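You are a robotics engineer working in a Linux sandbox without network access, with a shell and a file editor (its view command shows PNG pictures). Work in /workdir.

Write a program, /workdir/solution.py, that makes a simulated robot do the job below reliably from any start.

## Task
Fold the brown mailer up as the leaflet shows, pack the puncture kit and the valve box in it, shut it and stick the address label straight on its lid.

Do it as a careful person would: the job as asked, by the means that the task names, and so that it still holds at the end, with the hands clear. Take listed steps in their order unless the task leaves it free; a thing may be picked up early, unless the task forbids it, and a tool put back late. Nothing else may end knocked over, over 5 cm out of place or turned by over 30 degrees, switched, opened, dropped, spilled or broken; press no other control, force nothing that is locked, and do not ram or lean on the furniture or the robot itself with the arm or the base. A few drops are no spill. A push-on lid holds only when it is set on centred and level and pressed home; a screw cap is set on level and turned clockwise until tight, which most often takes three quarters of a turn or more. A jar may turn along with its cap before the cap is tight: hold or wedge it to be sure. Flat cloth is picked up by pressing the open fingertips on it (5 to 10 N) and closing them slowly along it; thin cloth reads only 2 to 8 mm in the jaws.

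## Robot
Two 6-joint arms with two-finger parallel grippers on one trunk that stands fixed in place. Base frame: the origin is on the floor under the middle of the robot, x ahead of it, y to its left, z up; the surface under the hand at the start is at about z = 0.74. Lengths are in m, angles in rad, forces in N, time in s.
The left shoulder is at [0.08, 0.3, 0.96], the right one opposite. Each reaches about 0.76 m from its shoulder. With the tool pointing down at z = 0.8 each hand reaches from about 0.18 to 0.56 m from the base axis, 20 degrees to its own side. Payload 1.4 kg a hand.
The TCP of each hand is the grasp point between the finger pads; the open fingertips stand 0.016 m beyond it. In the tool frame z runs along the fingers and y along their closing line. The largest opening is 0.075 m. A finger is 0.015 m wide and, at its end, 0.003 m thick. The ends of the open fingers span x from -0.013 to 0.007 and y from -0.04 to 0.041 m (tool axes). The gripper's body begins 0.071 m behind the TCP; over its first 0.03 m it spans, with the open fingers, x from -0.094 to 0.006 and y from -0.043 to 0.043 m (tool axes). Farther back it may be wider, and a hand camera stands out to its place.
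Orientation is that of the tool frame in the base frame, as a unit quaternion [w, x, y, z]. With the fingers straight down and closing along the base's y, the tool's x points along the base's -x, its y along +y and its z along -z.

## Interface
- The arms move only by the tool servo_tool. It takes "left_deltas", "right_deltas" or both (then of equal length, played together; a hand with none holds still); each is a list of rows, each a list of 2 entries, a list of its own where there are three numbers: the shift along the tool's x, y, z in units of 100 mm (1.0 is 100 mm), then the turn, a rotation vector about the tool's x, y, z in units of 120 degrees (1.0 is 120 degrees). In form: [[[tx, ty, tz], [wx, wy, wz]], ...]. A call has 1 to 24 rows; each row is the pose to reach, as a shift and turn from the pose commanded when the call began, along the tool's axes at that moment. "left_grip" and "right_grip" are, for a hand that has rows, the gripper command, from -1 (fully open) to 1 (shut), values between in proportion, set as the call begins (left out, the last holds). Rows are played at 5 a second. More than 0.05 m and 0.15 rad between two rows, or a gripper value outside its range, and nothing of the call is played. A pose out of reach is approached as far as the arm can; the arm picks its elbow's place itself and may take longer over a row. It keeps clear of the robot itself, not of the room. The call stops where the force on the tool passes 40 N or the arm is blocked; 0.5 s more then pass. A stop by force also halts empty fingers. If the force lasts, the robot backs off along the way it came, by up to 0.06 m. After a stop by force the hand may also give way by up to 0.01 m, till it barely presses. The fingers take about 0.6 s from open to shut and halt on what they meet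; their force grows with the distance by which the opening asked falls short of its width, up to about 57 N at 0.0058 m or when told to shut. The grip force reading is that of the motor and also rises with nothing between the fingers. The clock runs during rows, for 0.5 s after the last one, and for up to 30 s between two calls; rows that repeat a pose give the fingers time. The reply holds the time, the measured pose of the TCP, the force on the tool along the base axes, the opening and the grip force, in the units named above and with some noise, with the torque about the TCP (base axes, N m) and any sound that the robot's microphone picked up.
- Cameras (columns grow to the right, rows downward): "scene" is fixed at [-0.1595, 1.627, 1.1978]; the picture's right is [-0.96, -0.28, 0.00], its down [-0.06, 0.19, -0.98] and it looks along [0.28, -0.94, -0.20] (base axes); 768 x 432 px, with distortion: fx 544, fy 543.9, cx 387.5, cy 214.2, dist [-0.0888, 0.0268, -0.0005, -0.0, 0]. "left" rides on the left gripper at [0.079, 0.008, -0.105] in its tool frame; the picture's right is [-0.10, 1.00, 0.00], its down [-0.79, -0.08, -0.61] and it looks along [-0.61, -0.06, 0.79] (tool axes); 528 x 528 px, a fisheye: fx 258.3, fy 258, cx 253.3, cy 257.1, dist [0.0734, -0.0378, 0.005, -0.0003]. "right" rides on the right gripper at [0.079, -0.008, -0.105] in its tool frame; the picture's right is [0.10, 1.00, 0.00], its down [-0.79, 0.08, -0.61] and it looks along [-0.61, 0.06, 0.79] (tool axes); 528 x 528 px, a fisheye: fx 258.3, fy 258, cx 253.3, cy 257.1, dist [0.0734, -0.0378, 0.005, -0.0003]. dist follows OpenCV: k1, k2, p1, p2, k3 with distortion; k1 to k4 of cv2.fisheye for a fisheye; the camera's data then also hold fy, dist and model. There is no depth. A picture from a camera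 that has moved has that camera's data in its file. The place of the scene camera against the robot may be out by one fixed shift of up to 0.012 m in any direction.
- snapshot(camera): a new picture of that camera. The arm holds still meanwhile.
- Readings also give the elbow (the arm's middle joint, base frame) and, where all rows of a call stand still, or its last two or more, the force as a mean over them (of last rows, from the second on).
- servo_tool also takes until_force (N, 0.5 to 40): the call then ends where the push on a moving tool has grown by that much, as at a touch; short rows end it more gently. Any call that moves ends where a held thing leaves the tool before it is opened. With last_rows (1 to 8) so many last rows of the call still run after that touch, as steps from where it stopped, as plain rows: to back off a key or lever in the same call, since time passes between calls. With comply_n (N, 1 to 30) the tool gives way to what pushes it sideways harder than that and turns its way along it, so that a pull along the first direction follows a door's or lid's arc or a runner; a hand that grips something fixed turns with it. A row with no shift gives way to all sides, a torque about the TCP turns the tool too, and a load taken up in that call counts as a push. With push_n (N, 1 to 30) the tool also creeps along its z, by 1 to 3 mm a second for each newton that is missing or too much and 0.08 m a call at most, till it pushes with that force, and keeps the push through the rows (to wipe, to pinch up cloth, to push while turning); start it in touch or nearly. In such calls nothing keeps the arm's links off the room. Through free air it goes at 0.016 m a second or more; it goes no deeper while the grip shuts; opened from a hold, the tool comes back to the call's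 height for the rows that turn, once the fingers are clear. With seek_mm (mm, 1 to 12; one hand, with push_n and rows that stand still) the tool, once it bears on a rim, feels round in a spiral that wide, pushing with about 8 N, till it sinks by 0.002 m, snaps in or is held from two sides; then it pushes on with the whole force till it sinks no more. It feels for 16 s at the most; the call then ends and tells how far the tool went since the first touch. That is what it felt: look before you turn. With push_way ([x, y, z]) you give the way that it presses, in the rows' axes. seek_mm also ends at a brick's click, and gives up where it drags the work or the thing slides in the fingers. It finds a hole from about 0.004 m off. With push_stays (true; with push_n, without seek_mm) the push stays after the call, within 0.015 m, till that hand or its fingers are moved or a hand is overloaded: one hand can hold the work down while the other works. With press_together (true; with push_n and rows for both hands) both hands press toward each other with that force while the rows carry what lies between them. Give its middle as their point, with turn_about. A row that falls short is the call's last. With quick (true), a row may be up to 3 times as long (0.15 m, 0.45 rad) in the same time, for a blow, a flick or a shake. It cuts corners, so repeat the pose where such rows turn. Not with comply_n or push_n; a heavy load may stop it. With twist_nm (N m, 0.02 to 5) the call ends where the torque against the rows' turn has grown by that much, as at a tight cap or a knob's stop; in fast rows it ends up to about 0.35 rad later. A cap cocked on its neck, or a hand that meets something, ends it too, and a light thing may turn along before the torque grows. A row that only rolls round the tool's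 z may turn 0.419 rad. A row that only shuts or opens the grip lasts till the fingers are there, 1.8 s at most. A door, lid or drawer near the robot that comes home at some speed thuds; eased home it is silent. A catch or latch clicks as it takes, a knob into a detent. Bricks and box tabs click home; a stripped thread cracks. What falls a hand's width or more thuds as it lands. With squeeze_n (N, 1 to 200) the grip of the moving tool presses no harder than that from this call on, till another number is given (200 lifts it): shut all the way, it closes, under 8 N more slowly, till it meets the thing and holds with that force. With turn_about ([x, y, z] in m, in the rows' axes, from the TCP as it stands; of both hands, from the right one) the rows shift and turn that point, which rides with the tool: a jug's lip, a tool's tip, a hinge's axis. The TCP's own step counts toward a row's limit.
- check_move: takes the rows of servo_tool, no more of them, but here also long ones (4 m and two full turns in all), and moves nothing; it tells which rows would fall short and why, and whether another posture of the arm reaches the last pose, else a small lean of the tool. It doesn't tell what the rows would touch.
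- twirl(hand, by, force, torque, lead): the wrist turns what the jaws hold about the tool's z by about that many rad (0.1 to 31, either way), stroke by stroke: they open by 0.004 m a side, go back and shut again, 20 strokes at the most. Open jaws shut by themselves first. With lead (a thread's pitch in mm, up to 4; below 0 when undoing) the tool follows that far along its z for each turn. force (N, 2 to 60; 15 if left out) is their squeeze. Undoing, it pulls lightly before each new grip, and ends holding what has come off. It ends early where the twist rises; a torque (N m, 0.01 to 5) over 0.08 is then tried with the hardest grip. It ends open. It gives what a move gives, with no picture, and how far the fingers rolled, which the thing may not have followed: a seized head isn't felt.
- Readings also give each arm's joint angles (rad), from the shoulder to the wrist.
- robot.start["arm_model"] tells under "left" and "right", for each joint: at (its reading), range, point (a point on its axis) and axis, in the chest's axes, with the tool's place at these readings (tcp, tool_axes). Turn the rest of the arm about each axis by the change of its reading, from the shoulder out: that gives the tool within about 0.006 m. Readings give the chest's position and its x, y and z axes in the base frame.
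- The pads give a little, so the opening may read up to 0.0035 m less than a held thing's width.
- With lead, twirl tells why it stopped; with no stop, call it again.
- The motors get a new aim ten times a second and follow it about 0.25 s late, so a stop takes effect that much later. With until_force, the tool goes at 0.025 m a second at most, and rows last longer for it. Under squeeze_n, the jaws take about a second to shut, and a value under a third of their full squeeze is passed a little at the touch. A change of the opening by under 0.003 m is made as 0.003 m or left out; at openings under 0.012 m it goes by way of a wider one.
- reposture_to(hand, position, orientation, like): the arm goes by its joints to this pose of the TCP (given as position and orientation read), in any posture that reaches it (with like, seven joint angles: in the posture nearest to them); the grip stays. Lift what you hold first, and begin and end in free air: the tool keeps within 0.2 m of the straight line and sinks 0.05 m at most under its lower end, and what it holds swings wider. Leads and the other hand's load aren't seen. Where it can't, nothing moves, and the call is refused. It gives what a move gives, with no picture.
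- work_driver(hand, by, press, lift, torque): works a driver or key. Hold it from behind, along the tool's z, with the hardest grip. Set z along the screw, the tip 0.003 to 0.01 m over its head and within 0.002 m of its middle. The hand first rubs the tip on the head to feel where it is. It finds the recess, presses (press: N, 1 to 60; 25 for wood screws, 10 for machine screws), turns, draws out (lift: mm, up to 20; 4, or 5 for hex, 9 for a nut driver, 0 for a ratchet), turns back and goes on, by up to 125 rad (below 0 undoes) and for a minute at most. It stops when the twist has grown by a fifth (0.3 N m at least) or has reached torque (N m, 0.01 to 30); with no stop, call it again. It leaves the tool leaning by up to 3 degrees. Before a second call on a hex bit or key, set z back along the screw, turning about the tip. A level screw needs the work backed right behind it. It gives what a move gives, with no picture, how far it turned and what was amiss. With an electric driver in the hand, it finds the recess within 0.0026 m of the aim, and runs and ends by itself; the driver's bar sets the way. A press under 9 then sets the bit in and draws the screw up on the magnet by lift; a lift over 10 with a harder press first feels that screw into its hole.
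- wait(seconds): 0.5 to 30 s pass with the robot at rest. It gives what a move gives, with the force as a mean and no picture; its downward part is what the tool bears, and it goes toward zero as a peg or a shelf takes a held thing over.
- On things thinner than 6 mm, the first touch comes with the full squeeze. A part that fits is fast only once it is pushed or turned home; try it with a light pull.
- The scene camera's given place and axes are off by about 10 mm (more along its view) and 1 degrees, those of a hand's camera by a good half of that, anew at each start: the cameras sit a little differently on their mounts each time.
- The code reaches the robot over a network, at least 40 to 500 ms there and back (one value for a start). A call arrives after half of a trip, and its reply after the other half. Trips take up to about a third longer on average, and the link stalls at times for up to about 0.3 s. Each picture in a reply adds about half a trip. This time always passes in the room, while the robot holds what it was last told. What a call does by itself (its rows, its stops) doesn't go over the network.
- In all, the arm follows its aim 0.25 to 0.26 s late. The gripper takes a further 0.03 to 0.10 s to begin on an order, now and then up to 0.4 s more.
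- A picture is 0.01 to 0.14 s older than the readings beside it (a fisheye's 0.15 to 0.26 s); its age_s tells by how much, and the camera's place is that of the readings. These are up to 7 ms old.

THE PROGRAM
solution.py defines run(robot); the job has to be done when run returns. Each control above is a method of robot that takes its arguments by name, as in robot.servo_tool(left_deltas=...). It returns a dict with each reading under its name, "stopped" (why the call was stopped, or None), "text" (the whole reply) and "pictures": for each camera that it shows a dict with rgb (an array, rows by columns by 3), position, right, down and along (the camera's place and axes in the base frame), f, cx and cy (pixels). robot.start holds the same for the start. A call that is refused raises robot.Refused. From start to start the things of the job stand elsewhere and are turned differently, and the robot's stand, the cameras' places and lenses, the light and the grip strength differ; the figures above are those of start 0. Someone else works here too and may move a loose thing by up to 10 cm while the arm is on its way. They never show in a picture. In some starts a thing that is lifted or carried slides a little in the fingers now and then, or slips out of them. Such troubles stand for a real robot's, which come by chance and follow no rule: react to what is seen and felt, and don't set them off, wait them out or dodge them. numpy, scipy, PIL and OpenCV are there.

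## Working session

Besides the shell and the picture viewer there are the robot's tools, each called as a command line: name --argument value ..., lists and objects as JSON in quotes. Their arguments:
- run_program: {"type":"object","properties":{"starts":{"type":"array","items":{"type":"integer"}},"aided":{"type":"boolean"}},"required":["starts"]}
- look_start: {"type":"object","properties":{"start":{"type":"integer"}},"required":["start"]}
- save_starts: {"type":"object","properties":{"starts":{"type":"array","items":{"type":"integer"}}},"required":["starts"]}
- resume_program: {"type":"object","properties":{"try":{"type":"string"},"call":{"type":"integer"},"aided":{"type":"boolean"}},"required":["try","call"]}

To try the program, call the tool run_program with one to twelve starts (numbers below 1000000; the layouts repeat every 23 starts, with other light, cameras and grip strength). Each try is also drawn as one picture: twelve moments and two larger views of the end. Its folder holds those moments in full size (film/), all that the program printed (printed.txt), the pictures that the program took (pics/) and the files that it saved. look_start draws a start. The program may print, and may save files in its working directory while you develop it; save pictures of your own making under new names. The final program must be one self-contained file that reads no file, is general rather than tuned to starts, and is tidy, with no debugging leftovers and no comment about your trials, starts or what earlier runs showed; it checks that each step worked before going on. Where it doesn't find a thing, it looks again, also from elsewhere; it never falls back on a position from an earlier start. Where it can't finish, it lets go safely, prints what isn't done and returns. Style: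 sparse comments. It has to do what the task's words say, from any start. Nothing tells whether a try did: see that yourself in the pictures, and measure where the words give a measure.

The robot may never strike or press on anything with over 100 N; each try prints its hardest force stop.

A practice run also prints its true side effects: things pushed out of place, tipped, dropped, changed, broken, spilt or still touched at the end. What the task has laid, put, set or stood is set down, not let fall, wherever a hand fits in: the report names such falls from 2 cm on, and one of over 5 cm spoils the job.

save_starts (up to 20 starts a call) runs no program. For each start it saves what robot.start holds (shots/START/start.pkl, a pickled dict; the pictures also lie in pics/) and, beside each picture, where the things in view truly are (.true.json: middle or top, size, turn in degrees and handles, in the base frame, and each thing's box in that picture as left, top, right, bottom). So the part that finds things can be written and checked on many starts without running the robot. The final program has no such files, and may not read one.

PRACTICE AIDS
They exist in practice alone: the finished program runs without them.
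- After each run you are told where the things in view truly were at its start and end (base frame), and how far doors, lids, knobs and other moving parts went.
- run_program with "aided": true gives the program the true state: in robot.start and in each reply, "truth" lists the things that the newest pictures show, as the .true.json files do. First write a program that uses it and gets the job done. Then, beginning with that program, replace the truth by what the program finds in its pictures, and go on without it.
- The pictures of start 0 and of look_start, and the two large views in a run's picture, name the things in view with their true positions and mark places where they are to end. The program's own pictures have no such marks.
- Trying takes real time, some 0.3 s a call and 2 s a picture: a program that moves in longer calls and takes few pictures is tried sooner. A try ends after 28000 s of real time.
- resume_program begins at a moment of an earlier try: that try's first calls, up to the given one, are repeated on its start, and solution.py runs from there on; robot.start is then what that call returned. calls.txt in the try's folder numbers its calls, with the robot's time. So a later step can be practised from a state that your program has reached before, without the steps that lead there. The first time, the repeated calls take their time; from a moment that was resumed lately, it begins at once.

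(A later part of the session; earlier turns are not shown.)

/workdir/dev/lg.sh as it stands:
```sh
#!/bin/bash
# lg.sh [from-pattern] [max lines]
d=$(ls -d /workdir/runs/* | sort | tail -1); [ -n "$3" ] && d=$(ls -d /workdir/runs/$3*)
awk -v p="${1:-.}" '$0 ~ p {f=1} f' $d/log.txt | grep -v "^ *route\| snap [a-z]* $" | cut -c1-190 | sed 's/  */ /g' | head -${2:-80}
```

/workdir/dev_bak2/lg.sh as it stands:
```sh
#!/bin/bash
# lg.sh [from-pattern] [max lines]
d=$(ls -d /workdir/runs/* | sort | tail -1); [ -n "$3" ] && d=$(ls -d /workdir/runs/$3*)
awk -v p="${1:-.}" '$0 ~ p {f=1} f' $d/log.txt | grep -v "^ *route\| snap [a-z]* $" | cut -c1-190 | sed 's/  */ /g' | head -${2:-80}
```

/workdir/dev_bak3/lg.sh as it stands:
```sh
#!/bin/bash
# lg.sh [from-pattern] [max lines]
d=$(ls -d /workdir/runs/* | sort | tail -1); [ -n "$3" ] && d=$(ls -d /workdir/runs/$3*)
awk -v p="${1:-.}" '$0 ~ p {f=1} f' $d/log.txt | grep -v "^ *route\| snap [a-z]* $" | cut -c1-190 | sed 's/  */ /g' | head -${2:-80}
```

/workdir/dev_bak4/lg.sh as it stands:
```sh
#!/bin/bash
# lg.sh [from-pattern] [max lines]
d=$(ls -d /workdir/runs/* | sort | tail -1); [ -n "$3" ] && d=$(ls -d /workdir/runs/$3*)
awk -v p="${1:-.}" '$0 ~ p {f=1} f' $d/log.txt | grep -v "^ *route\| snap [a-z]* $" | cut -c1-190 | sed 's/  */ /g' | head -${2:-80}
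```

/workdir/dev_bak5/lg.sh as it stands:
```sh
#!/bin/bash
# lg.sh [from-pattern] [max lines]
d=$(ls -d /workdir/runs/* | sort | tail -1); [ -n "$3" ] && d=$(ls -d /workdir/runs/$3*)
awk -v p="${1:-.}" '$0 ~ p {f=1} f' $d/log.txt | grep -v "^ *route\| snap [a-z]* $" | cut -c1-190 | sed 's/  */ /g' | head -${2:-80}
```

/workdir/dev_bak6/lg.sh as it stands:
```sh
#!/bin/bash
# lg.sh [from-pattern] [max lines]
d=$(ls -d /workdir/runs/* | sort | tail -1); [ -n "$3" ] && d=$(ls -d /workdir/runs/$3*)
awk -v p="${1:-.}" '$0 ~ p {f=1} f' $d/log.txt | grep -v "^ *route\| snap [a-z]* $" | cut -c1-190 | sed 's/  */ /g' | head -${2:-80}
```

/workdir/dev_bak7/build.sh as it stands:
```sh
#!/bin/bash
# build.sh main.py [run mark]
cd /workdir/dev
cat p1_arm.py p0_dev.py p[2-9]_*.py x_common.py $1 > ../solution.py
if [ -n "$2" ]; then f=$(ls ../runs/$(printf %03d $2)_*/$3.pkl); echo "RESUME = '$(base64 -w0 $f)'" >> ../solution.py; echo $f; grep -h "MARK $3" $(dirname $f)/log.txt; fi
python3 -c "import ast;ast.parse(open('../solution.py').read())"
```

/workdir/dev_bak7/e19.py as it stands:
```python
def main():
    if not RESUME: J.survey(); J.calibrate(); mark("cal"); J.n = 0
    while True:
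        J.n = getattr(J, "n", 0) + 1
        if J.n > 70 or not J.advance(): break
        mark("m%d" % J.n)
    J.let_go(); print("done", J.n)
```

resume_program --try "062_start5" --call 139 --aided true

```text
start 5: the program ran to its end; ended at 1784 s after 575 calls; force stops 0; side effects: none; picture: runs/064_start5/film.png
truly, at the start (base frame, m): brown mailer middle [0.301, 0.09, 0.741], turned -167.0 degrees; puncture kit middle [0.268, 0.28, 0.748], turned 99.0 degrees; brown mailer inside top [0.302, 0.086, 0.743], turned -167.0 degrees; valve box middle [0.468, 0.365, 0.748], turned 43.0 degrees; address label middle [0.409, -0.286, 0.815], turned -63.0 degrees; brown mailer right back ear middle [0.217, -0.02, 0.741], turned to 0.0 degrees (shut 90.0, open 0.0); brown mailer front wall middle [0.281, 0.177, 0.741], turned to 0.0 degrees (shut 90.0, open 0.0); brown mailer back wall middle [0.321, 0.003, 0.741], turned to -0.0 degrees (shut 90.0, open 0.0); brown mailer left front ear middle [0.386, 0.2, 0.741], turned to -0.0 degrees (shut 90.0, open 0.0); brown mailer right lid wing middle [0.252, -0.104, 0.741], turned to 0.0 degrees (shut 90.0, open 0.0); brown mailer lid middle [0.341, -0.082, 0.741], turned to -0.0 degrees (shut 90.0, open 0.0); brown mailer right outer wall middle [0.193, 0.065, 0.741], turned to 0.0 degrees (shut 90.0, open 0.0); brown mailer left outer wall middle [0.409, 0.116, 0.741], turned to 0.0 degrees (shut 90.0, open 0.0); brown mailer right wall top middle [0.163, 0.058, 0.741], turned to -0.0 degrees (shut 90.0, open 0.0); brown mailer left wall top middle [0.439, 0.123, 0.741], turned to 0.0 degrees (shut 90.0, open 0.0); brown mailer right inner wall middle [0.133, 0.051, 0.741], turned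 to -0.0 degrees (shut 90.0, open 0.0)
truly, at the end (base frame, m): brown mailer middle [0.362, 0.153, 0.741], turned -92.0 degrees; puncture kit middle [0.387, 0.496, 0.748], turned -152.0 degrees; brown mailer inside top [0.366, 0.153, 0.743], turned -92.0 degrees; valve box middle [0.472, 0.386, 0.748], turned 37.0 degrees; address label middle [0.409, -0.286, 0.815], turned -63.0 degrees; brown mailer left lid wing middle [0.451, 0.242, 0.855], turned to 0.1 degrees (shut 90.0, open 0.0); brown mailer left front ear middle [0.328, 0.234, 0.77], turned to 89.5 degrees (shut 90.0, open 0.0); brown mailer left outer wall middle [0.365, 0.264, 0.742], turned to 0.4 degrees (shut 90.0, open 0.0); brown mailer left wall top middle [0.366, 0.295, 0.742], turned to 0.1 degrees (shut 90.0, open 0.0); brown mailer left back ear middle [0.443, 0.255, 0.765], turned to -27.5 degrees (shut 90.0, open 0.0); brown mailer left inner wall middle [0.367, 0.325, 0.742], turned to -0.0 degrees (shut 90.0, open 0.0); brown mailer lid middle [0.448, 0.15, 0.854], turned to -5.9 degrees (shut 90.0, open 0.0); brown mailer right lid wing middle [0.428, 0.083, 0.86], turned to 102.5 degrees (shut 90.0, open 0.0); brown mailer tuck flap middle [0.471, 0.15, 0.934], turned to 0.0 degrees (shut 90.0, open 0.0); brown mailer front wall middle [0.298, 0.155, 0.769], turned to 85.7 degrees (shut 90.0, open 0.0); brown mailer back wall middle [0.428, 0.151, 0.769], turned to 80.4 degrees (shut 90.0, open 0.0)
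truly, parts that move: brown mailer right back ear turns from 90 (shut) to 0 (open) degrees: 0 at the start, -62.1 to 150.9 on the way, 86.6 at the end; brown mailer front wall turns from 90 (shut) to 0 (open) degrees: 0 at the start, 0 to 144.4 on the way, 85.7 at the end; brown mailer back wall turns from 90 (shut) to 0 (open) degrees: -0 at the start, -0 to 157.1 on the way, 80.4 at the end; brown mailer left front ear turns from 90 (shut) to 0 (open) degrees: -0 at the start, -22.9 to 155.7 on the way, 89.5 at the end; brown mailer right lid wing turns from 90 (shut) to 0 (open) degrees: 0 at the start, 0 to 172 on the way, 102.5 at the end; brown mailer lid turns from 90 (shut) to 0 (open) degrees: -0 at the start, -16.9 to 11.4 on the way, -5.9 at the end; brown mailer right outer wall turns from 90 (shut) to 0 (open) degrees: 0 at the start, -3.5 to 91.2 on the way, 56 at the end; brown mailer left outer wall turns from 90 (shut) to 0 (open) degrees: 0 at the start, 0 to 1.5 on the way, 0.4 at the end
FAILED GiveUp("the step 'roll inner_r' doesn't come off")
```

```bash
cd /workdir/dev; grep "PLAN\|SEEN\|SNAG" ../runs/064_start5/log.txt | cut -c1-220 | sed 's/  */ /g' | head -34; ./lg.sh "PLAN Back" 42 | tail -28
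```

```text
PLAN Front front 24.4 left -150/-20/-45 -150/-20/-45 -150/-20/-45 -150/-20/-45 seat [48. 5. 5.] (-60, 20, -15)
 SEEN 0.91 [ 351.4 142.6 -150.7] {'front': 85} off [-1.6 2.6] 0.3 {'front_ear_l': (-2, -9)} clicks 0
PLAN Back back 20.1 right 120/-20/45 120/-20/45 120/-20/45 120/-20/45 seat [-129. -8. 4.] (120, 20, -45)
 SEEN 0.83 [ 348.2 141. -150.6] {'front': 82, 'back': 97, 'front_ear_l': -6} off [-4.8 1. ] 0.4 {'front_ear_r': (0, -9), 'back_ear_r': (1, -35)} clicks 0
PLAN Ear front_ear_l 21.6 left 120/20/-45 120/20/-45 120/20/-30 120/20/-30 seat [16. 21. 5.] (-150, 20, -30)
 SEEN 0.86 [ 351.9 141.9 -150.8] {'front': 72, 'front_ear_r': -7, 'wing_r': 1, 'front_ear_l': 91} off [-1.1 1.9] 0.2 {'back_ear_l': (-2, -35)} clicks 0
PLAN Carry 18.1 [ 351.9 141.9 -150.8] [ 384.1 93.8 -122.1] 18 37
 SEEN 0.90 [ 383.7 92. -122.1] {'back': 94, 'front_ear_r': -9} off [-0.3 3. ] 0.9 {'back_ear_r': (1, -34)} clicks 0
PLAN Carry 22.4 [ 383.7 92. -122.1] [420. 40. -90.] 20 20
 SEEN 0.89 [416.3 41.7 -90.4] {} off [-0.7 2.7] 0.6 {'back_ear_r': (1, -34)} clicks 0
PLAN Ear front_ear_r 23.6 right 30/-20/45 30/0/45 30/-20/30 30/-20/30 seat [-40. 2. 5.] (30, 20, 15)
 SEEN 0.84 [416.6 43.3 -90. ] {'front': 75, 'front_ear_r': 92, 'wing_r': 1} off [-0.4 4.3] 1.0 {'back_ear_l': (-3, -34)} clicks 0
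PLAN Ear back_ear_l 24.2 left 120/-20/-45 120/-20/-45 150/-20/-45 150/-20/-45 seat [ 17. -25. 5.] (120, 20, 0)
 SEEN 0.86 [416.2 42.5 -89.9] {'back_ear_l': 82, 'wing_l': 2} off [-0.8 3.5] 1.1 {'back_ear_l': (82, -34)} clicks 0
PLAN Carry 30.0 [416.2 42.5 -89.9] [ 420. 40. -120.] 12 12
 SEEN 0.86 [ 417.8 39.5 -119.9] {'back': 89, 'lid': 5, 'back_ear_l': 63} off [-1.2 3.5] 0.1 {'back': (89, 93), 'lid': (5, 1), 'back_ear_l': (63, -34), 'wing_l': (3, 0)} clicks 0
PLAN Ear back_ear_l 22.4 left 150/-20/-45 150/-20/-45 150/-20/-45 150/-20/-45 seat [39. 0. 5.] (180, 20, 0)
 SEEN 0.80 [ 416.5 39.4 -120. ] {'front': 77, 'back': 86, 'back_ear_l': 96} off [-2.5 3.4] -0.0 {'lid': (6, 1), 'back_ear_r': (0, -34), 'wing_l': (4, 0)} clicks 0
PLAN Carry 30.0 [ 416.5 39.4 -120. ] [ 405. 85. -105.] 12 12
 SEEN 0.78 [ 403.4 87.6 -105.5] {'lid': 4, 'back_ear_l': 91} off [-1.6 3.6] 0.5 {'back': (87, 90), 'lid': (4, 1), 'back_ear_l': (91, -34), 'wing_l': (4, 0)} clicks 0
PLAN Ear back_ear_r 23.9 right 120/20/45 90/20/45 60/0/45 30/-20/45 seat [-21. -24. 5.] (90, 20, -15)
 SEEN 0.92 [ 405.3 87.4 -105.5] {'lid': 2, 'back_ear_r': -30, 'wing_l': 1} off [-0.7 3.4] 0.5 {'back_ear_r': (-30, -34)} clicks 0
PLAN Carry 30.0 [ 405.3 87.4 -105.5] [ 375. 85. -105.] 5 5
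 SEEN 0.85 [ 371.3 84.1 -105.2] {'back_ear_r': -33, 'back_ear_l': 98, 'wing_l': 3} off [-1.7 3.1] 0.8 {'back_ear_l': (98, -34), 'wing_l': (3, 0)} clicks 0
PLAN Ear back_ear_r 14.0 right 150/40/45 120/40/30 120/40/15 150/40/0 seat [-48. 3. 7.] (120, 40, -15)
 SEEN 0.83 [387.8 144.5 -91.3] {'back': 92, 'lid': -1, 'back_ear_r': 14, 'wing_l': 0} off [-2.2 3.5] 0.7 {'top_r': (-2, 1), 'wing_r': (1, 27)} clicks 0
PLAN Ear back_ear_r 24.5 right 120/40/45 60/0/45 60/0/45 30/-20/45 seat [4. 2. 7.] (30, 40, 0)
 SEEN 0.88 [389. 142.9 -91.4] {'back': 86, 'back_ear_r': 90, 'back_ear_l': 95} off [-1. 2.9] 0.6 {'back_ear_r': (90, 88), 'top_r': (-2, 1), 'wing_r': (2, 27)} clicks 0
PLAN Roll inner_r 22.3 right [1, -15, 20] seat [(0, -88), 1, -45]
 SEEN 0.80 [387. 145.7 -91.6] {'front': 84, 'lid': -6, 'outer_r': 49, 'top_r': 59, 'inner_r': 50, 'front_ear_l': 91, 'back_ear_l': 93} off [-2. 2.7] 0.4 {'lid': (-6, -1), 'front_ear_r': (93, 90), 'back_ear_r': (90, 8
PLAN Roll inner_r 22.3 right [1, -15, 20] seat [(0, -88), 1, -45]
 SEEN 0.78 [381.4 152.6 -91.3] {'lid': -9, 'outer_r': 59, 'top_r': 41, 'inner_r': 60, 'back_ear_l': 102} off [-2.6 3.6] 0.7 {'back': (85, 80), 'lid': (-9, -2), 'front_ear_r': (93, 90), 'top_r': (41, 21), 'inner_r': (60
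PLAN Roll inner_r 22.3 right [1, -15, 20] seat [(0, -88), 1, -45]
 SEEN 0.84 [377.8 151.8 -92.5] {'back_ear_l': 99} off [-2.2 2.8] 0.5 {'back': (85, 79), 'lid': (-10, -2), 'outer_r': (58, 62), 'top_r': (41, 16), 'inner_r': (62, 84), 'wing_r': (2, 99), 'wing_l': (-3, 0)} clicks 0
181 r [ 71.3 104.2 89.2] e [ 1.8 2.7 -2. ] F [ 1. 0. -2.] g 0.0/39 mailer=(353, 140, 742, -151, 1) lid=2 back=68
 bear 0.6
182 r [50.8 71. 98.2] e [-0.4 0.5 0. ] F [2. 2. 1.] g 0.0/39 mailer=(353, 140, 742, -151, 0) lid=4 back=87
 bear 1.5
183 r [33.6 39.9 89.3] e [ 0.7 -0.6 0.9] F [2. 2. 1.] g 0.0/39 back=106
 bear 1.9
184 r [21.8 13.8 67.9] e [ 7. -6.2 0.3] F [3. 2. 3.] g 0.0/39 w[-0.7 -0.6 1.5] back=128
 bear 2.4
185 r [14.7 10.2 47.5] e [ 9.1 -15. 14.8] F [6. 1. 6.] g 0.0/39 w[-3.6 0.1 3.4] mailer=(353, 140, 741, -151, 0) back=139 lid=8 back_ear_l=-5 back_ear_r=-5
 bear 4.2
186 r [13.7 5.2 42.3] e [ 8.7 -15.9 24.5] F [ 6. 4. 14.] g 0.0/39 w[-5.1 0.1 4.2] back=144 lid=11 back_ear_l=-14 back_ear_r=-14
 bear 7.2
187 r [12.8 3.4 41.2] e [ 7.8 -17.7 23.4] F [ 4. 4. 13.] g 0.0/40 w[-5.6 0.7 4.5] back=147 lid=10 back_ear_l=-23 back_ear_r=-23
 bear 10.2
189 r [ 69. 100.7 90.3] e [-0.6 -0.8 -0.8] F [ 0. -1. -0.] g 0.0/39 mailer=(353, 140, 742, -151, 0) wing_r=0 back_ear_r=-35 back_ear_l=-35 lid=1 back=96 front=82
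190 r [ 84.7 126.6 117.3] e [-1. -0. -0.5] F [-2. -1. -1.] g 0.0/39 
191 r [305. 380.6 231.1] e [-1.8 0.2 1.1] F [ 0. -1. -1.] g 0.0/39 
192 l [-140.3 -26.3 22.9] e [ 2. 0.4 -1.4] F [-0. -1. -0.] g 0.0/39 
193 l [-55.7 -27.8 168.8] e [-152. -124.6 -20.3] F [ 1. -2. -1.] g 0.0/39 w[ 22. -13.5 29.9] 
194 l [ 94. 95. 187.5] e [-2.2 -1.8 -1.6] F [-0. -3. -1.] g 0.0/39 
196 r [304.7 381.4 232.2] e [-2.1 0.9 2.2] F [-0. -0. -1.] g 0.0/39 
 SEEN 0.83 [ 348.2 141. -150.6] {'front': 82, 'back': 97, 'front_ear_l': -6} off [-4.8 1. ] 0.4 {'front_ear_r': (0, -9), 'back_ear_r': (1, -35)} clicks 0
 box puncture kit 0
 box valve box 0
MARK m8 198
PLAN Ear front_ear_l 21.6 left 120/20/-45 120/20/-45 120/20/-30 120/20/-30 seat [16. 21. 5.] (-150, 20, -30)
199 l [ -28.8 -212.4 229.3] e [ 0.8 -0.7 -0.7] F [-2. 1. 0.] g 0.0/39 
200 r [116.7 14.6 199.3] e [101.1 -6.6 184.5] F [ 0. 0. -0.] g 0.0/39 w[-0.6 -2.9 -5. ] 
```

```bash
cd /workdir/dev && ls -la && wc -l p*.py x_common.py e19.py && cat build.sh && cat e19.py && cat x_common.py
```

```text
total 240
drwxr-xr-x  3 agent agent  4096 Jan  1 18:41 .
drwxr-xr-x 15 agent agent  4096 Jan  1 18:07 ..
-rwxr-xr-x  1 agent agent   420 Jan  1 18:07 build.sh
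-rw-r--r--  1 agent agent  1413 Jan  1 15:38 dry.py
-rw-r--r--  1 agent agent  3042 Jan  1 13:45 e15.py
-rw-r--r--  1 agent agent  2182 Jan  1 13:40 e16.py
-rw-r--r--  1 agent agent   809 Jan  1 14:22 e17.py
-rw-r--r--  1 agent agent  2002 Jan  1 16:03 e18.py
-rw-r--r--  1 agent agent   401 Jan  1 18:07 e19.py
-rwxr-xr-x  1 agent agent   372 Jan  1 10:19 ev.sh
-rw-r--r--  1 agent agent  1236 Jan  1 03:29 fitarm.py
-rw-r--r--  1 agent agent  2723 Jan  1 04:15 fitcol.py
-rw-r--r--  1 agent agent  2232 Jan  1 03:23 geo.py
-rw-r--r--  1 agent agent  1383 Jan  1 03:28 lay.py
-rwxr-xr-x  1 agent agent   269 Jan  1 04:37 lg.sh
-rw-r--r--  1 agent agent  1096 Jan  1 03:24 meas.py
-rw-r--r--  1 agent agent  2555 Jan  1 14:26 off.py
drwxr-xr-x  2 agent agent  4096 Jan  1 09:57 old
-rw-r--r--  1 agent agent  2775 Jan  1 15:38 p0_dev.py
-rw-r--r--  1 agent agent 15772 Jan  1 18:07 p1_arm.py
-rw-r--r--  1 agent agent 24076 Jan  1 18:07 p2_eyes.py
-rw-r--r--  1 agent agent 12478 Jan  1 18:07 p3_room.py
-rw-r--r--  1 agent agent 10829 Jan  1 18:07 p4_plan.py
-rw-r--r--  1 agent agent 39903 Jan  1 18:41 p5_steps.py
-rw-r--r--  1 agent agent  5777 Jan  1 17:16 p6_survey.py
-rw-r--r--  1 agent agent 18798 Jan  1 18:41 p7_job.py
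-rw-r--r--  1 agent agent  1135 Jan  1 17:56 pics.py
-rw-r--r--  1 agent agent  1011 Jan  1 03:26 show.py
-rw-r--r--  1 agent agent  4652 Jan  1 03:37 vis0.py
-rw-r--r--  1 agent agent  1699 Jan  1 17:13 vt.py
-rw-r--r--  1 agent agent  2549 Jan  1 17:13 vw.py
-rw-r--r--  1 agent agent  3333 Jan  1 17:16 x_common.py
    51 p0_dev.py
   391 p1_arm.py
   481 p2_eyes.py
   233 p3_room.py
   228 p4_plan.py
   755 p5_steps.py
   123 p6_survey.py
   367 p7_job.py
    15 pics.py
    58 x_common.py
    13 e19.py
  2715 total
#!/bin/bash
# build.sh main.py [run start mark]
cd /workdir/dev
cat p1_arm.py p0_dev.py p[2-9]_*.py x_common.py $1 > ../solution.py
if [ -n "$2" ]; then f=$(ls ../runs/$(printf %03d $2)_start$3/$4.pkl); echo "RESUME = '$(base64 -w0 $f)'" >> ../solution.py; echo $f; grep -h "MARK $4 " $(dirname $f)/log.txt; fi
echo "STOP = ${STOP:-99}" >> ../solution.py
python3 -c "import ast;ast.parse(open('../solution.py').read())"
def main():
    if not RESUME: J.survey(); J.calibrate(); mark("cal"); J.n = 0
    try:
        for _ in range(STOP):
            J.n = getattr(J, "n", 0) + 1
            if J.n > 70 or not J.advance(): break
            mark("m%d" % J.n)
        J.let_go(); print("done", J.n)
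    except Exception as e:
        import traceback; log(traceback.format_exc()); print("FAILED", repr(e))


RESUME = None


RESUME = None
def tilt(R): return "b", np.round(-R[:, 2], 2).tolist(), "cam", np.round(R[:, 0], 2).tolist()
def describe(plan):
    def d(w):
        if w is None: return ""
        if isinstance(w, Key): return f"{np.round(w.tip.reshape(-1, 3)[0] * 1e3)} {hpl(w.R.reshape(-1, 3, 3)[0])}"
        if isinstance(w, tuple) and len(w) == 4 and isinstance(w[0], tuple): return str(w[1:])
        if isinstance(w, tuple) and len(w) == 2 and isinstance(w[0], Key): return " ".join("%d/%d/%d" % hpl(R) for R in w[0].R[::2])
        if isinstance(w, np.ndarray): return str(hpl(w))
        if hasattr(w, "__dict__"): return str([v for k, v in vars(w).items() if np.isscalar(v)])
        return str([d(v) if hasattr(v, "__dict__") else v for v in w])
    return d(plan.way) + " seat " + d(plan.seat)
def hpl(R):
    h, l, p = Rotation.from_matrix(R @ DOWN.T).as_euler("ZXY", degrees=True); return round(h), round(-p), round(l)
def errors(job):
    x = job.eyes.x; t = true_pose() if "brown mailer" in TRUTH else x[:3]
    bad = {k: (round(job.eyes.angle(k)), round(TRUTH[k]["now"])) for k in NAMES[1:] if k in FRESH and abs(job.eyes.angle(k) - TRUTH[k]["now"]) > 2.5}
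    return "off", (x[:2] - t[:2]) * 1e3, "%.1f" % deg(wrap(x[2] - t[2])), bad
def report(job, share, views=()):
    log("  fit %.2f" % share, [int(v.expected) for v in views], *errors(job))
def sync(job, before, share):
    if TRUTH: peek()
    log("  SEEN %.2f" % share, job.state[:3] * (1e3, 1e3, deg(1)), {k: round(job.eyes.angle(k)) for k, i in list(INDEX.items())[1:] if abs(job.eyes.angle(k) - deg(before[2 + i])) > 2}, *errors(job), "clicks", job.body.clicks)
    true = bent(job.state, **{k: TRUTH[k]["now"] for k in NAMES[1:] if k in TRUTH})
    pickle.dump(dict(sync=true, seen=job.state, before=before, truth=dict(TRUTH)), open("s_%04d.pkl" % CALLS[0], "wb"))
def record(eyes, view, picture):
    if not CALLS[0]: return
    d = {k: v for k, v in vars(view).items() if k not in ("rgb", "arm", "clear", "backdrop")}
    pickle.dump(dict(view=d, side=view.arm.side, mount=view.arm.mount, png=cv2.imencode(".png", np.asarray(picture["rgb"]))[1], clear=np.packbits(view.clear),
                     x=eyes.x, P=eyes.P, truth=dict(TRUTH), fresh=list(FRESH), why=sys._getframe(2).f_code.co_name), open("v_%04d.pkl" % CALLS[0], "wb"))
def peek(camera="scene"):
    B.robot.snapshot(camera=camera)
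def mark(name):
    J.body.robot = None
    for v in E.lens.values(): v.rgb = None
    import sys, types
    m = sys.modules.setdefault(Job.__module__, types.ModuleType(Job.__module__))
    for k, v in list(globals().items()):
        if isinstance(v, type) and not hasattr(m, k): setattr(m, k, v)
    pickle.dump((CALLS[0], J, dict(TRUTH), dict(LASTT)), open(name + ".pkl", "wb"))
    J.body.robot = SPY
    log("MARK", name, CALLS[0])
def run(robot):
    global B, E, J, SPY
    SPY = Spy(robot)
    if RESUME:
        import base64, io
        class U(pickle.Unpickler):
            def find_class(s, m, n): return globals()[n] if n in globals() and not m.startswith("numpy") else super().find_class(m, n)
        CALLS[0], J, t, l = U(io.BytesIO(base64.b64decode(RESUME))).load()
        TRUTH.update(t); LASTT.update(l); J.body.robot = SPY
    else:
        J = Job(SPY)
    B, E = J.body, J.eyes
    try: main()
    finally: pickle.dump(REC, open('rec.pkl', 'wb'))
```

```bash
cd /workdir/dev && cat p7_job.py
```

```text
# ---------------------------------------------------------------- the job

# Hand poses (x, y, z, heading, pitch) from which the table is seen, as for the left hand.
TOURS = (((0.27, 0.34, 0.97, 0, 0), (0.33, 0.33, 1.03, 0, 15), (0.42, 0.2, 1.04, -20, 35), (0.36, 0.05, 1.0, -35, 20)),
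         ((0.28, 0.46, 0.94, 30, 0), (0.43, 0.42, 0.96, 10, 15), (0.45, 0.12, 0.96, -30, 25), (0.3, 0.14, 0.95, -40, 0)))


class Hands:
    """Moves and looks in the mailer's frame."""

    def __init__(self, robot):
        self.body = Body(robot)
        self.eyes = Eyes(self.body)
        self.room = Room(self.body, self.eyes)

    @property
    def state(self):
        return self.eyes.x[:STATE].copy()

    def look(self, arm, reaches=(12, 8, 5, 3, 3)):
        """Refine the belief by a picture, which is to show the mailer where it is believed."""
        view, before = self.room.set_off(self.eyes.view(arm)), self.state
        share = self.eyes.fit([view], reaches)
        report(self, share, [view])  # DEV
        if share < MATCH:
            belief = self.eyes.x.copy(), self.eyes.P.copy()
            self.eyes.search([view], before)
            share = self.eyes.fit([view], reaches[-3:])
            report(self, share, [view])  # DEV
            if share < MATCH + 0.15 or view.expected < 40:
                self.eyes.adopt(*belief)
            elif travel(before[:3], self.state[:3]) > 0.02:
                raise Moved("mailer")
        return view

    def follow(self, arm, keys, speed, grip=None, **options):
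        turn = rz(self.state[2])
        path = [(*placed(key, self.state), key.push @ turn.T) for key in keys]
        self.body.play({arm: path}, speed, {arm: 1 - 2 * keys[0].gap / WIDE if grip is None else grip}, **options)

    def bear(self, arm, keys, speed=0.05, most=20):
        """Follow the keys against a resistance, pushing harder or softer than they say as it turns out to need."""
        extra = 0
        for key in keys:
            force = np.clip(norm(key.push[0]) + extra, 0.01, most)
            self.follow(arm, [key._replace(push=key.push * force / norm(key.push[0]))], speed)
            extra = force + np.clip(0.8 * arm.shortfall(unit(arm.push[0])), -3, 3) - norm(key.push[0])
            log("    bear %.1f" % force)  # DEV

    def squeeze(self, arm, force):
        self.body.play({arm: [(*arm.aim, arm.push)]}, grips={arm: 1}, rest=8, squeeze_n=force)

    def unclasp(self, arm, gap):
        arm.cargo = None
        self.body.play({arm: [(*arm.aim, arm.push)]}, grips={arm: 1 - 2 * gap * MM / WIDE}, rest=3, squeeze_n=200)

    def dwell(self, seconds):
        self.body.take(self.body.robot.wait(seconds=seconds))

    def approach(self, arm, key):
        """Bring the hand to a key in free air, and set it right by a look from there."""
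        self.room.go(arm, *placed(key, self.state), key.gap)
        self.body.settle(arm)
        view = self.look(arm)
        self.follow(arm, [key], 0.03)
        self.body.settle(arm)
        return view

    def park(self, arm):
        if norm(arm.aim[0] - self.room.home(arm)[0]) > 0.02:
            self.room.go(arm, *self.room.home(arm))
        if arm.adrift:
            self.body.resync(arm)

    def leave(self, arm, by=20 * MM * UP):
        tip, R = arm.aim
        self.body.play({arm: [(tip, R), (tip + by, R)]}, 0.05)
        self.eyes.moved(2 * MM, 1)

    def tour(self, looks):
        views = []
        for arm in self.body.arms:
            self.park(self.room.other(arm))
            for x, y, z, heading, pitch in looks:
                pose = vec(x, y * arm.side, z), tool(heading * arm.side, pitch)
                if self.room.clearance(arm, inverse(arm.side, *pose), WIDE) > 0.03:
                    self.room.go(arm, *pose, WIDE, 0.2)
                    views.append(self.eyes.view(arm))
        return views

    def seek(self, name, find, views=()):
        """Find a thing in the views, or else in new ones."""
        found = find(views) if views else None
        for looks in TOURS[bool(views):]:
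            if found is None:
                found = find(self.tour(looks))
        if found is None:
            raise GiveUp(f"the {name} is nowhere to be seen")
        return found

    def lookout(self, arm, known):
        """The hand's pose from which a picture would add most to what is known, and what would then be known."""
        shape, view = self.eyes.shape, copy(self.eyes.lens[arm])
        middles = np.array([contour.mean(0) for contour in shape.contours])
        doubt = np.diag(self.eyes.P)[2:STATE - 1] + 1e-4
        target = (middles.mean(0) + doubt @ middles / doubt.sum()) / 2
        R = np.vstack([TILTS] * 3)
        tips = target - np.repeat((0.24, 0.3, 0.36), len(TILTS))[:, None] * R[..., 2] - R @ arm.mount[0]
        q = inverse(arm.side, tips, R)
        some = np.flatnonzero(leeway(q) > 0.1)
        options = [(-np.inf, self.room.home(arm), known)]
        for k in self.room.chance.permutation(some[self.room.clearance(arm, q[some], arm.gap) > 0.05])[:60]:
            view.p, view.R = tips[k] + R[k] @ arm.mount[0], R[k] @ arm.mount[1]
            then = known + self.eyes.telling(self.room.set_off(view, hide=False))
            worth = np.linalg.slogdet(np.eye(STATE) + self.eyes.P[:STATE, :STATE] @ then)[1]
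            options.append((worth - 0.4 * np.abs(q[k] - arm.q).max(), (tips[k], R[k]), then))
        return max(options, key=lambda option: option[0])[1:]

    def inspect(self, before):
        """Look the mailer over with both hands' cameras, from more places if need be; before is its state at the last time."""
        views, known = [], 0
        for attempt in range(3):
            for arm in sorted(self.body.arms, key=lambda arm: -norm(arm.aim[0] - self.room.home(arm)[0])):
                pose, known = self.lookout(arm, known)
                self.room.go(arm, *pose, speed=0.18)
                views.append(self.room.set_off(self.eyes.view(arm)))
            self.eyes.search(views, before, wide=attempt > 0)
            share = self.eyes.fit(views, (6, 4, 3, 3))
            sync(self, before, share)  # DEV
            if share > 0.7 - 0.07 * attempt and sum(view.expected for view in views) > 50:
                self.eyes.former = None
                return views
        raise GiveUp("the mailer doesn't look as it should")


class Job(Hands):
    def __init__(self, robot):
        super().__init__(robot)
        self.label, self.packed = None, {}
        self.tries, self.done, self.angles = Counter(), set(), {}
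        self.goal, self.shifts = None, 0

    def find_mailer(self, views):
        for pose in blank_poses(views):
            self.eyes.moved(0.02, 5, pose)
            share = self.eyes.fit(views, (30, 22, 16, 10, 6, 4, 3))
            report(self, share)  # DEV
            if share > MATCH:
                return pose

    def survey(self):
        views = self.tour(TOURS[0])
        self.seek("mailer", self.find_mailer, views)
        self.room.table, leaflet = find_table(views, self.eyes.shape)
        if leaflet:
            self.room.blocks["leaflet"] = leaflet
        self.locate("label", views)
        for name in BOXES:
            self.locate(name, views)

    def locate(self, name, views=()):
        if name == "label":
            self.label = label = self.seek(name, partial(find_label, table=self.room.table), views)
            self.room.blocks["feeder"] = Block(*label.centre[:2] + 0.016 * rz(label.yaw)[:2, 1], label.yaw, (0.125, 0.148, 0.08))
        else:
            self.room.blocks[name] = self.seek(name, partial(find_box, name=name, table=self.room.table), views)

    def calibrate(self):
        """Look at the flat blank from close by, with the hands turned this way and that."""
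        for arm in self.body.arms[::-1]:
            self.park(self.room.other(arm))
            side, middle = vec(1, arm.side, 1), self.eyes.shape.at("base", 0, 40)
            for offset, turn in (((0.05, 0.08, 0.1), (-70, 15, 0)), ((0, 0.05, 0.09), (20, 20, -20)), ((0, 0.02, 0.05), (-40, 20, 0))):
                R = tool(*turn * vec(arm.side, 1, arm.side))
                tips = np.linspace(middle + side * offset, side * (0.4, 0.2, TABLE + offset[2]), 20)
                q = inverse(arm.side, tips, np.array([R] * 20))
                fine = (leeway(q) > 0.1) & (self.room.clearance(arm, q, 0.0) > 0.02)
                if fine.any():
                    self.room.go(arm, tips[fine.argmax()], R, 0.0)
                    self.look(arm, (20, 14, 8, 5, 3, 3))

    def put_aside(self, name, floor, way):
        """Set a box down where it is farthest out of the way, and easy to take up later."""
        block, others = self.room.blocks[name], self.room.without(name).blocks.values()
        spots = []
        for x, y in product(np.arange(0.28, 0.58, 0.025), np.arange(0.3, 0.54, 0.025)):
            spot = Block(x, y, np.arctan2(y - 0.3, x), 2 * block.half)
            outline = spot.outline()
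            ease = min(floor.distance(way, outline).min() - 0.02, self.room.on_table(outline).min() - 0.01,
                       *[other.distance(outline).min() - 0.02 for other in others])
            cost = 0.03 * max(0.48 - y, 0) + 0.06 * max(abs(x - 0.42) - 0.06, 0) + 0.5 * max(0.015 - ease, 0)
            if ease > 0:
                spots.append(Move.spot(self.state, *spot.pose, cost))
        spots.sort(key=lambda spot: spot[2])
        plan = Move(self.state, name, block, spots[:16], Move.LIFT, (-15, 0, 15, 30)).best(self.room, self.state) if spots else None
        log("PLAN aside", name, len(spots), plan and (plan.score * 1e3, plan.way and plan.way[1:]))  # DEV
        if not plan or plan.score < 0:
            raise Snag(f"the {name} can't be put aside")
        plan.step.perform(self, *plan[2:])

    def shift(self, way):
        """Take the mailer as far along the way as one grip allows."""
        kind = Carry if self.eyes.angle("front") > 60 > self.eyes.angle("lid") else Slide
        options = []
        for share in (1, 0.7, 0.5, 0.35, 0.2):
            options.append(kind(self.room, self.state, way[:max(int(share * len(way)), 2)]))
            if options[-1].score > 0.014:
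                break
        best = max(options, key=lambda option: option.score + 0.01 * travel(way[0], option.poses[-1]))
        log("PLAN", kind.__name__, "%.1f" % (best.score * 1e3), way[0] * (1e3, 1e3, deg(1)), best.poses[-1] * (1e3, 1e3, deg(1)), len(best.poses), len(way))  # DEV
        if best.score < 0:
            raise Snag("the mailer can't be shifted")
        best.do(self)

    def make_room(self, steps):
        """Shift the mailer, or a box that is in its way, if that gives the steps room that they lack."""
        self.shifts += 1
        if self.shifts > 8 or lack_of_room(steps, self.room, self.state, 4 * MM) <= (0 if self.goal is None else 3 * MM):
            return False
        floor = Floor(self.room.without(*BOXES), self.state)
        self.goal = floor.place_for(steps) if self.goal is None else self.goal
        way = floor.way_to(self.goal) if travel(floor.start, self.goal) > 0.008 else floor.start[None]
        room = {name: floor.distance(way, self.room.blocks[name].outline()).min() for name in BOXES if name not in self.packed}
        nearest = min(room, key=room.get, default=None)
        if nearest and (room[nearest] < 0.02 and len(way) > 1 or room[nearest] < 0.07 and
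                        lack_of_room(steps, self.room, way[-1]) > max(lack_of_room(steps, floor.room, way[-1]), 0) + 3 * MM):
            self.put_aside(nearest, floor, way)
        elif len(way) > 1:
            self.shift(way)
        else:
            return False
        return True

    def perform(self, step):
        plan, self.goal, self.shifts = step.best(self.room, self.state), None, 0
        step = plan.step
        self.tries[type(step), step.name] += 1
        log("PLAN", type(step).__name__, step.name, "%.1f" % (plan.score * 1e3), plan.arm and plan.arm.name, describe(plan))  # DEV
        if self.tries[type(step), step.name] > 5 or plan.score < -5 * MM:
            raise GiveUp(f"the step '{type(step).__name__.lower()} {step.name}' doesn't come off")
        try:
            step.perform(self, *plan[2:])
        except Snag:
            for name in step.after:
                self.eyes.loosen(name, 30)
            raise
        self.done.add((type(step), step.name))
        self.angles[type(step), step.name] = step.angle

    def overbend(self, kind, name, angle, rest, most):
        """How far to bend a crease so that it springs back to rest: further, if the last time left it a little short."""
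        short = rest - self.eyes.angle(name)
        return min(self.angles.get((kind, name), angle) + ((kind, name) in self.done and 0 < short < 25) * min(short / 0.6, 12), most)

    def rolled(self, end):
        outer, top, inner = (self.eyes.angle(name + end) for name in ("outer", "top", "inner"))
        return outer > 78 and outer + top + inner > 250

    def fold_walls(self):
        state, angle, bend = self.state, self.eyes.angle, self.overbend
        if angle("back") < 24 or angle("front") < 7:
            prised = bent(state, front=max(10, angle("front")))
            tilted = bent(prised, back=max(35, angle("back")))
            return ([Prise(state, bend(Prise, "front", 28, 11, 45))] * int(angle("front") < 7)
                    + [Tilt(prised, bend(Tilt, "back", 82, 34, 90))] * int(angle("back") < 24)
                    + [Front(tilted, 152), Back(bent(tilted, front=88), 162)])
        if angle("front") < 70 and max(angle("front_ear_l"), angle("front_ear_r")) < 30:
            return [Front(state, bend(Front, "front", 152, 86, 160))]
        if angle("back") < 89 - 3 * self.tries[Back, "back"] and max(angle("back_ear_l"), angle("back_ear_r")) < 30:
            return [Back(state, bend(Back, "back", 162, 91, 168))]
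        for name in ("front_ear_l", "front_ear_r", "back_ear_l", "back_ear_r"):
            if angle(name) < 75:
                return [Ear(state, name, bend(Ear, name, 150, 88, 160))]

    def roll_sides(self):
        state = self.state
        for end, other in (("_r", "_l"), ("_l", "_r")):
            if not self.rolled(end):
                stood = self.tries[Pinch, "back_ear_l"] + self.tries[Pinch, "back_ear_r"]
                if self.eyes.angle("back") < 84 - 2 * stood and not self.rolled(other):
                    return [Either(*[Pinch([state], "back_ear" + e, [(s * 110, 82), (s * 118, 82)], wall="back") for s, e in ((1, "_r"), (-1, "_l"))])]
                self.done.discard((Seat, "top" + end))
                return [Roll(state, end)]
            if (Seat, "top" + end) not in self.done:
                return [Seat(state, end)]

    def pack_boxes(self):
        for name in BOXES:
            if name not in self.packed:
                x = [place - np.sign(place) * 58 for place in self.packed.values()] + [29]
                return [Pack(self.state, name, self.room.blocks[name], np.clip(x[0], -36, 36))]

    def shut_lid(self):
        state, angle = self.state, self.eyes.angle
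        if angle("lid") < 20:
            for name in ("wing_r", "wing_l"):
                if angle(name) < 85 - 2 * self.tries[Wing, name]:
                    return [Wing(state, name, self.overbend(Wing, name, 150, 90, 160))]
            if angle("tuck") < 35:
                return [Crease(state, 92)]
        if angle("lid") < 72:
            return [Either(Shut(state, 1), Shut(state, -1)), Label(bent(state, lid=90, tuck=90), self.label)]
        if (Dab, "lid") not in self.done or angle("lid") < 86 - self.tries[Dab, "lid"]:
            return [Dab(state, "lid", [(0, -45)], 10, 70)]

    def stick_label(self):
        if (Label, "label") not in self.done:
            return [Label(self.state, self.label)]
        if (Dab, "label") not in self.done:
            return [Dab(self.state, "label", [(Label.ACROSS, y) for y in (48, 29, 10, -10, -29, -48)], 8, 44)]

    def next_steps(self):
        """The leaflet's next step by how the mailer lies now, followed by others that are to have room in the same place."""
        if self.eyes.angle("rock") > 8:
            return [Flatten(self.state)]
        sides_up = self.rolled("_r") or self.rolled("_l")
        return (not sides_up and self.fold_walls()) or self.roll_sides() or self.pack_boxes() or self.shut_lid() or self.stick_label()

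    def take_stock(self, before):
        """See how the mailer and the boxes lie."""
        for name in NAMES[1:]:
            held = any(self.rolled(end) and name in [part + end for part in ("front_ear", "back_ear")] + ["front", "back"] for end in ("_r", "_l"))
            hidden = held or name in ("tuck", "wing_r", "wing_l") and self.eyes.angle("lid") > 80
            self.eyes.loosen(name, 0.5 if hidden else 6 if self.eyes.angle(name) > 5 else 2)
        views = self.inspect(before)
        for name in BOXES:
            if name not in self.packed:
                seen = find_box(views, name, self.room.table)
                if name not in self.room.blocks or seen and norm(seen.centre - self.room.blocks[name].centre) > 0.02:
                    self.locate(name, views)
                x, y, _ = rz(-self.state[2]) @ (self.room.blocks[name].centre - self.eyes.shape.t[0]) / MM
                if self.rolled("_r") and self.rolled("_l") and abs(x) < 55 and abs(y) < 40:
                    self.packed[name] = x
                    del self.room.blocks[name]

    def let_go(self):
        """Open the hands where they are, and draw them back."""
        for arm in sorted(self.body.arms, key=lambda arm: not arm.adrift):
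            if norm(arm.aim[0] - self.room.home(arm)[0]) > 0.02:
                self.unclasp(arm, arm.gap / MM + 14 if arm.grip > 0.9 and arm.gap > MM or arm.cargo is not None else arm.gap / MM)
                if self.room.clearance(arm, inverse(arm.side, *arm.aim), arm.gap) < 0.01:
                    self.leave(arm, -0.035 * arm.aim[1][:, 2])
        for arm in self.body.arms:
            self.park(arm)

    def advance(self):
        """Take one step on; False when none is left."""
        before = self.state
        try:
            steps = self.next_steps()
            if not steps:
                return False
            if not self.make_room(steps):
                self.perform(steps[0])
            self.room.whim = 0
        except Snag as snag:
            self.room.whim += 4 * MM * (not isinstance(snag, Moved))
            print("trying again:", type(snag).__name__.lower(), snag)
            log("SNAG", type(snag).__name__, snag)  # DEV
            self.let_go()
            if isinstance(snag, Missing):
                self.room.blocks.pop(str(snag), None)
                self.locate(str(snag))
        self.take_stock(before)
        return True
```

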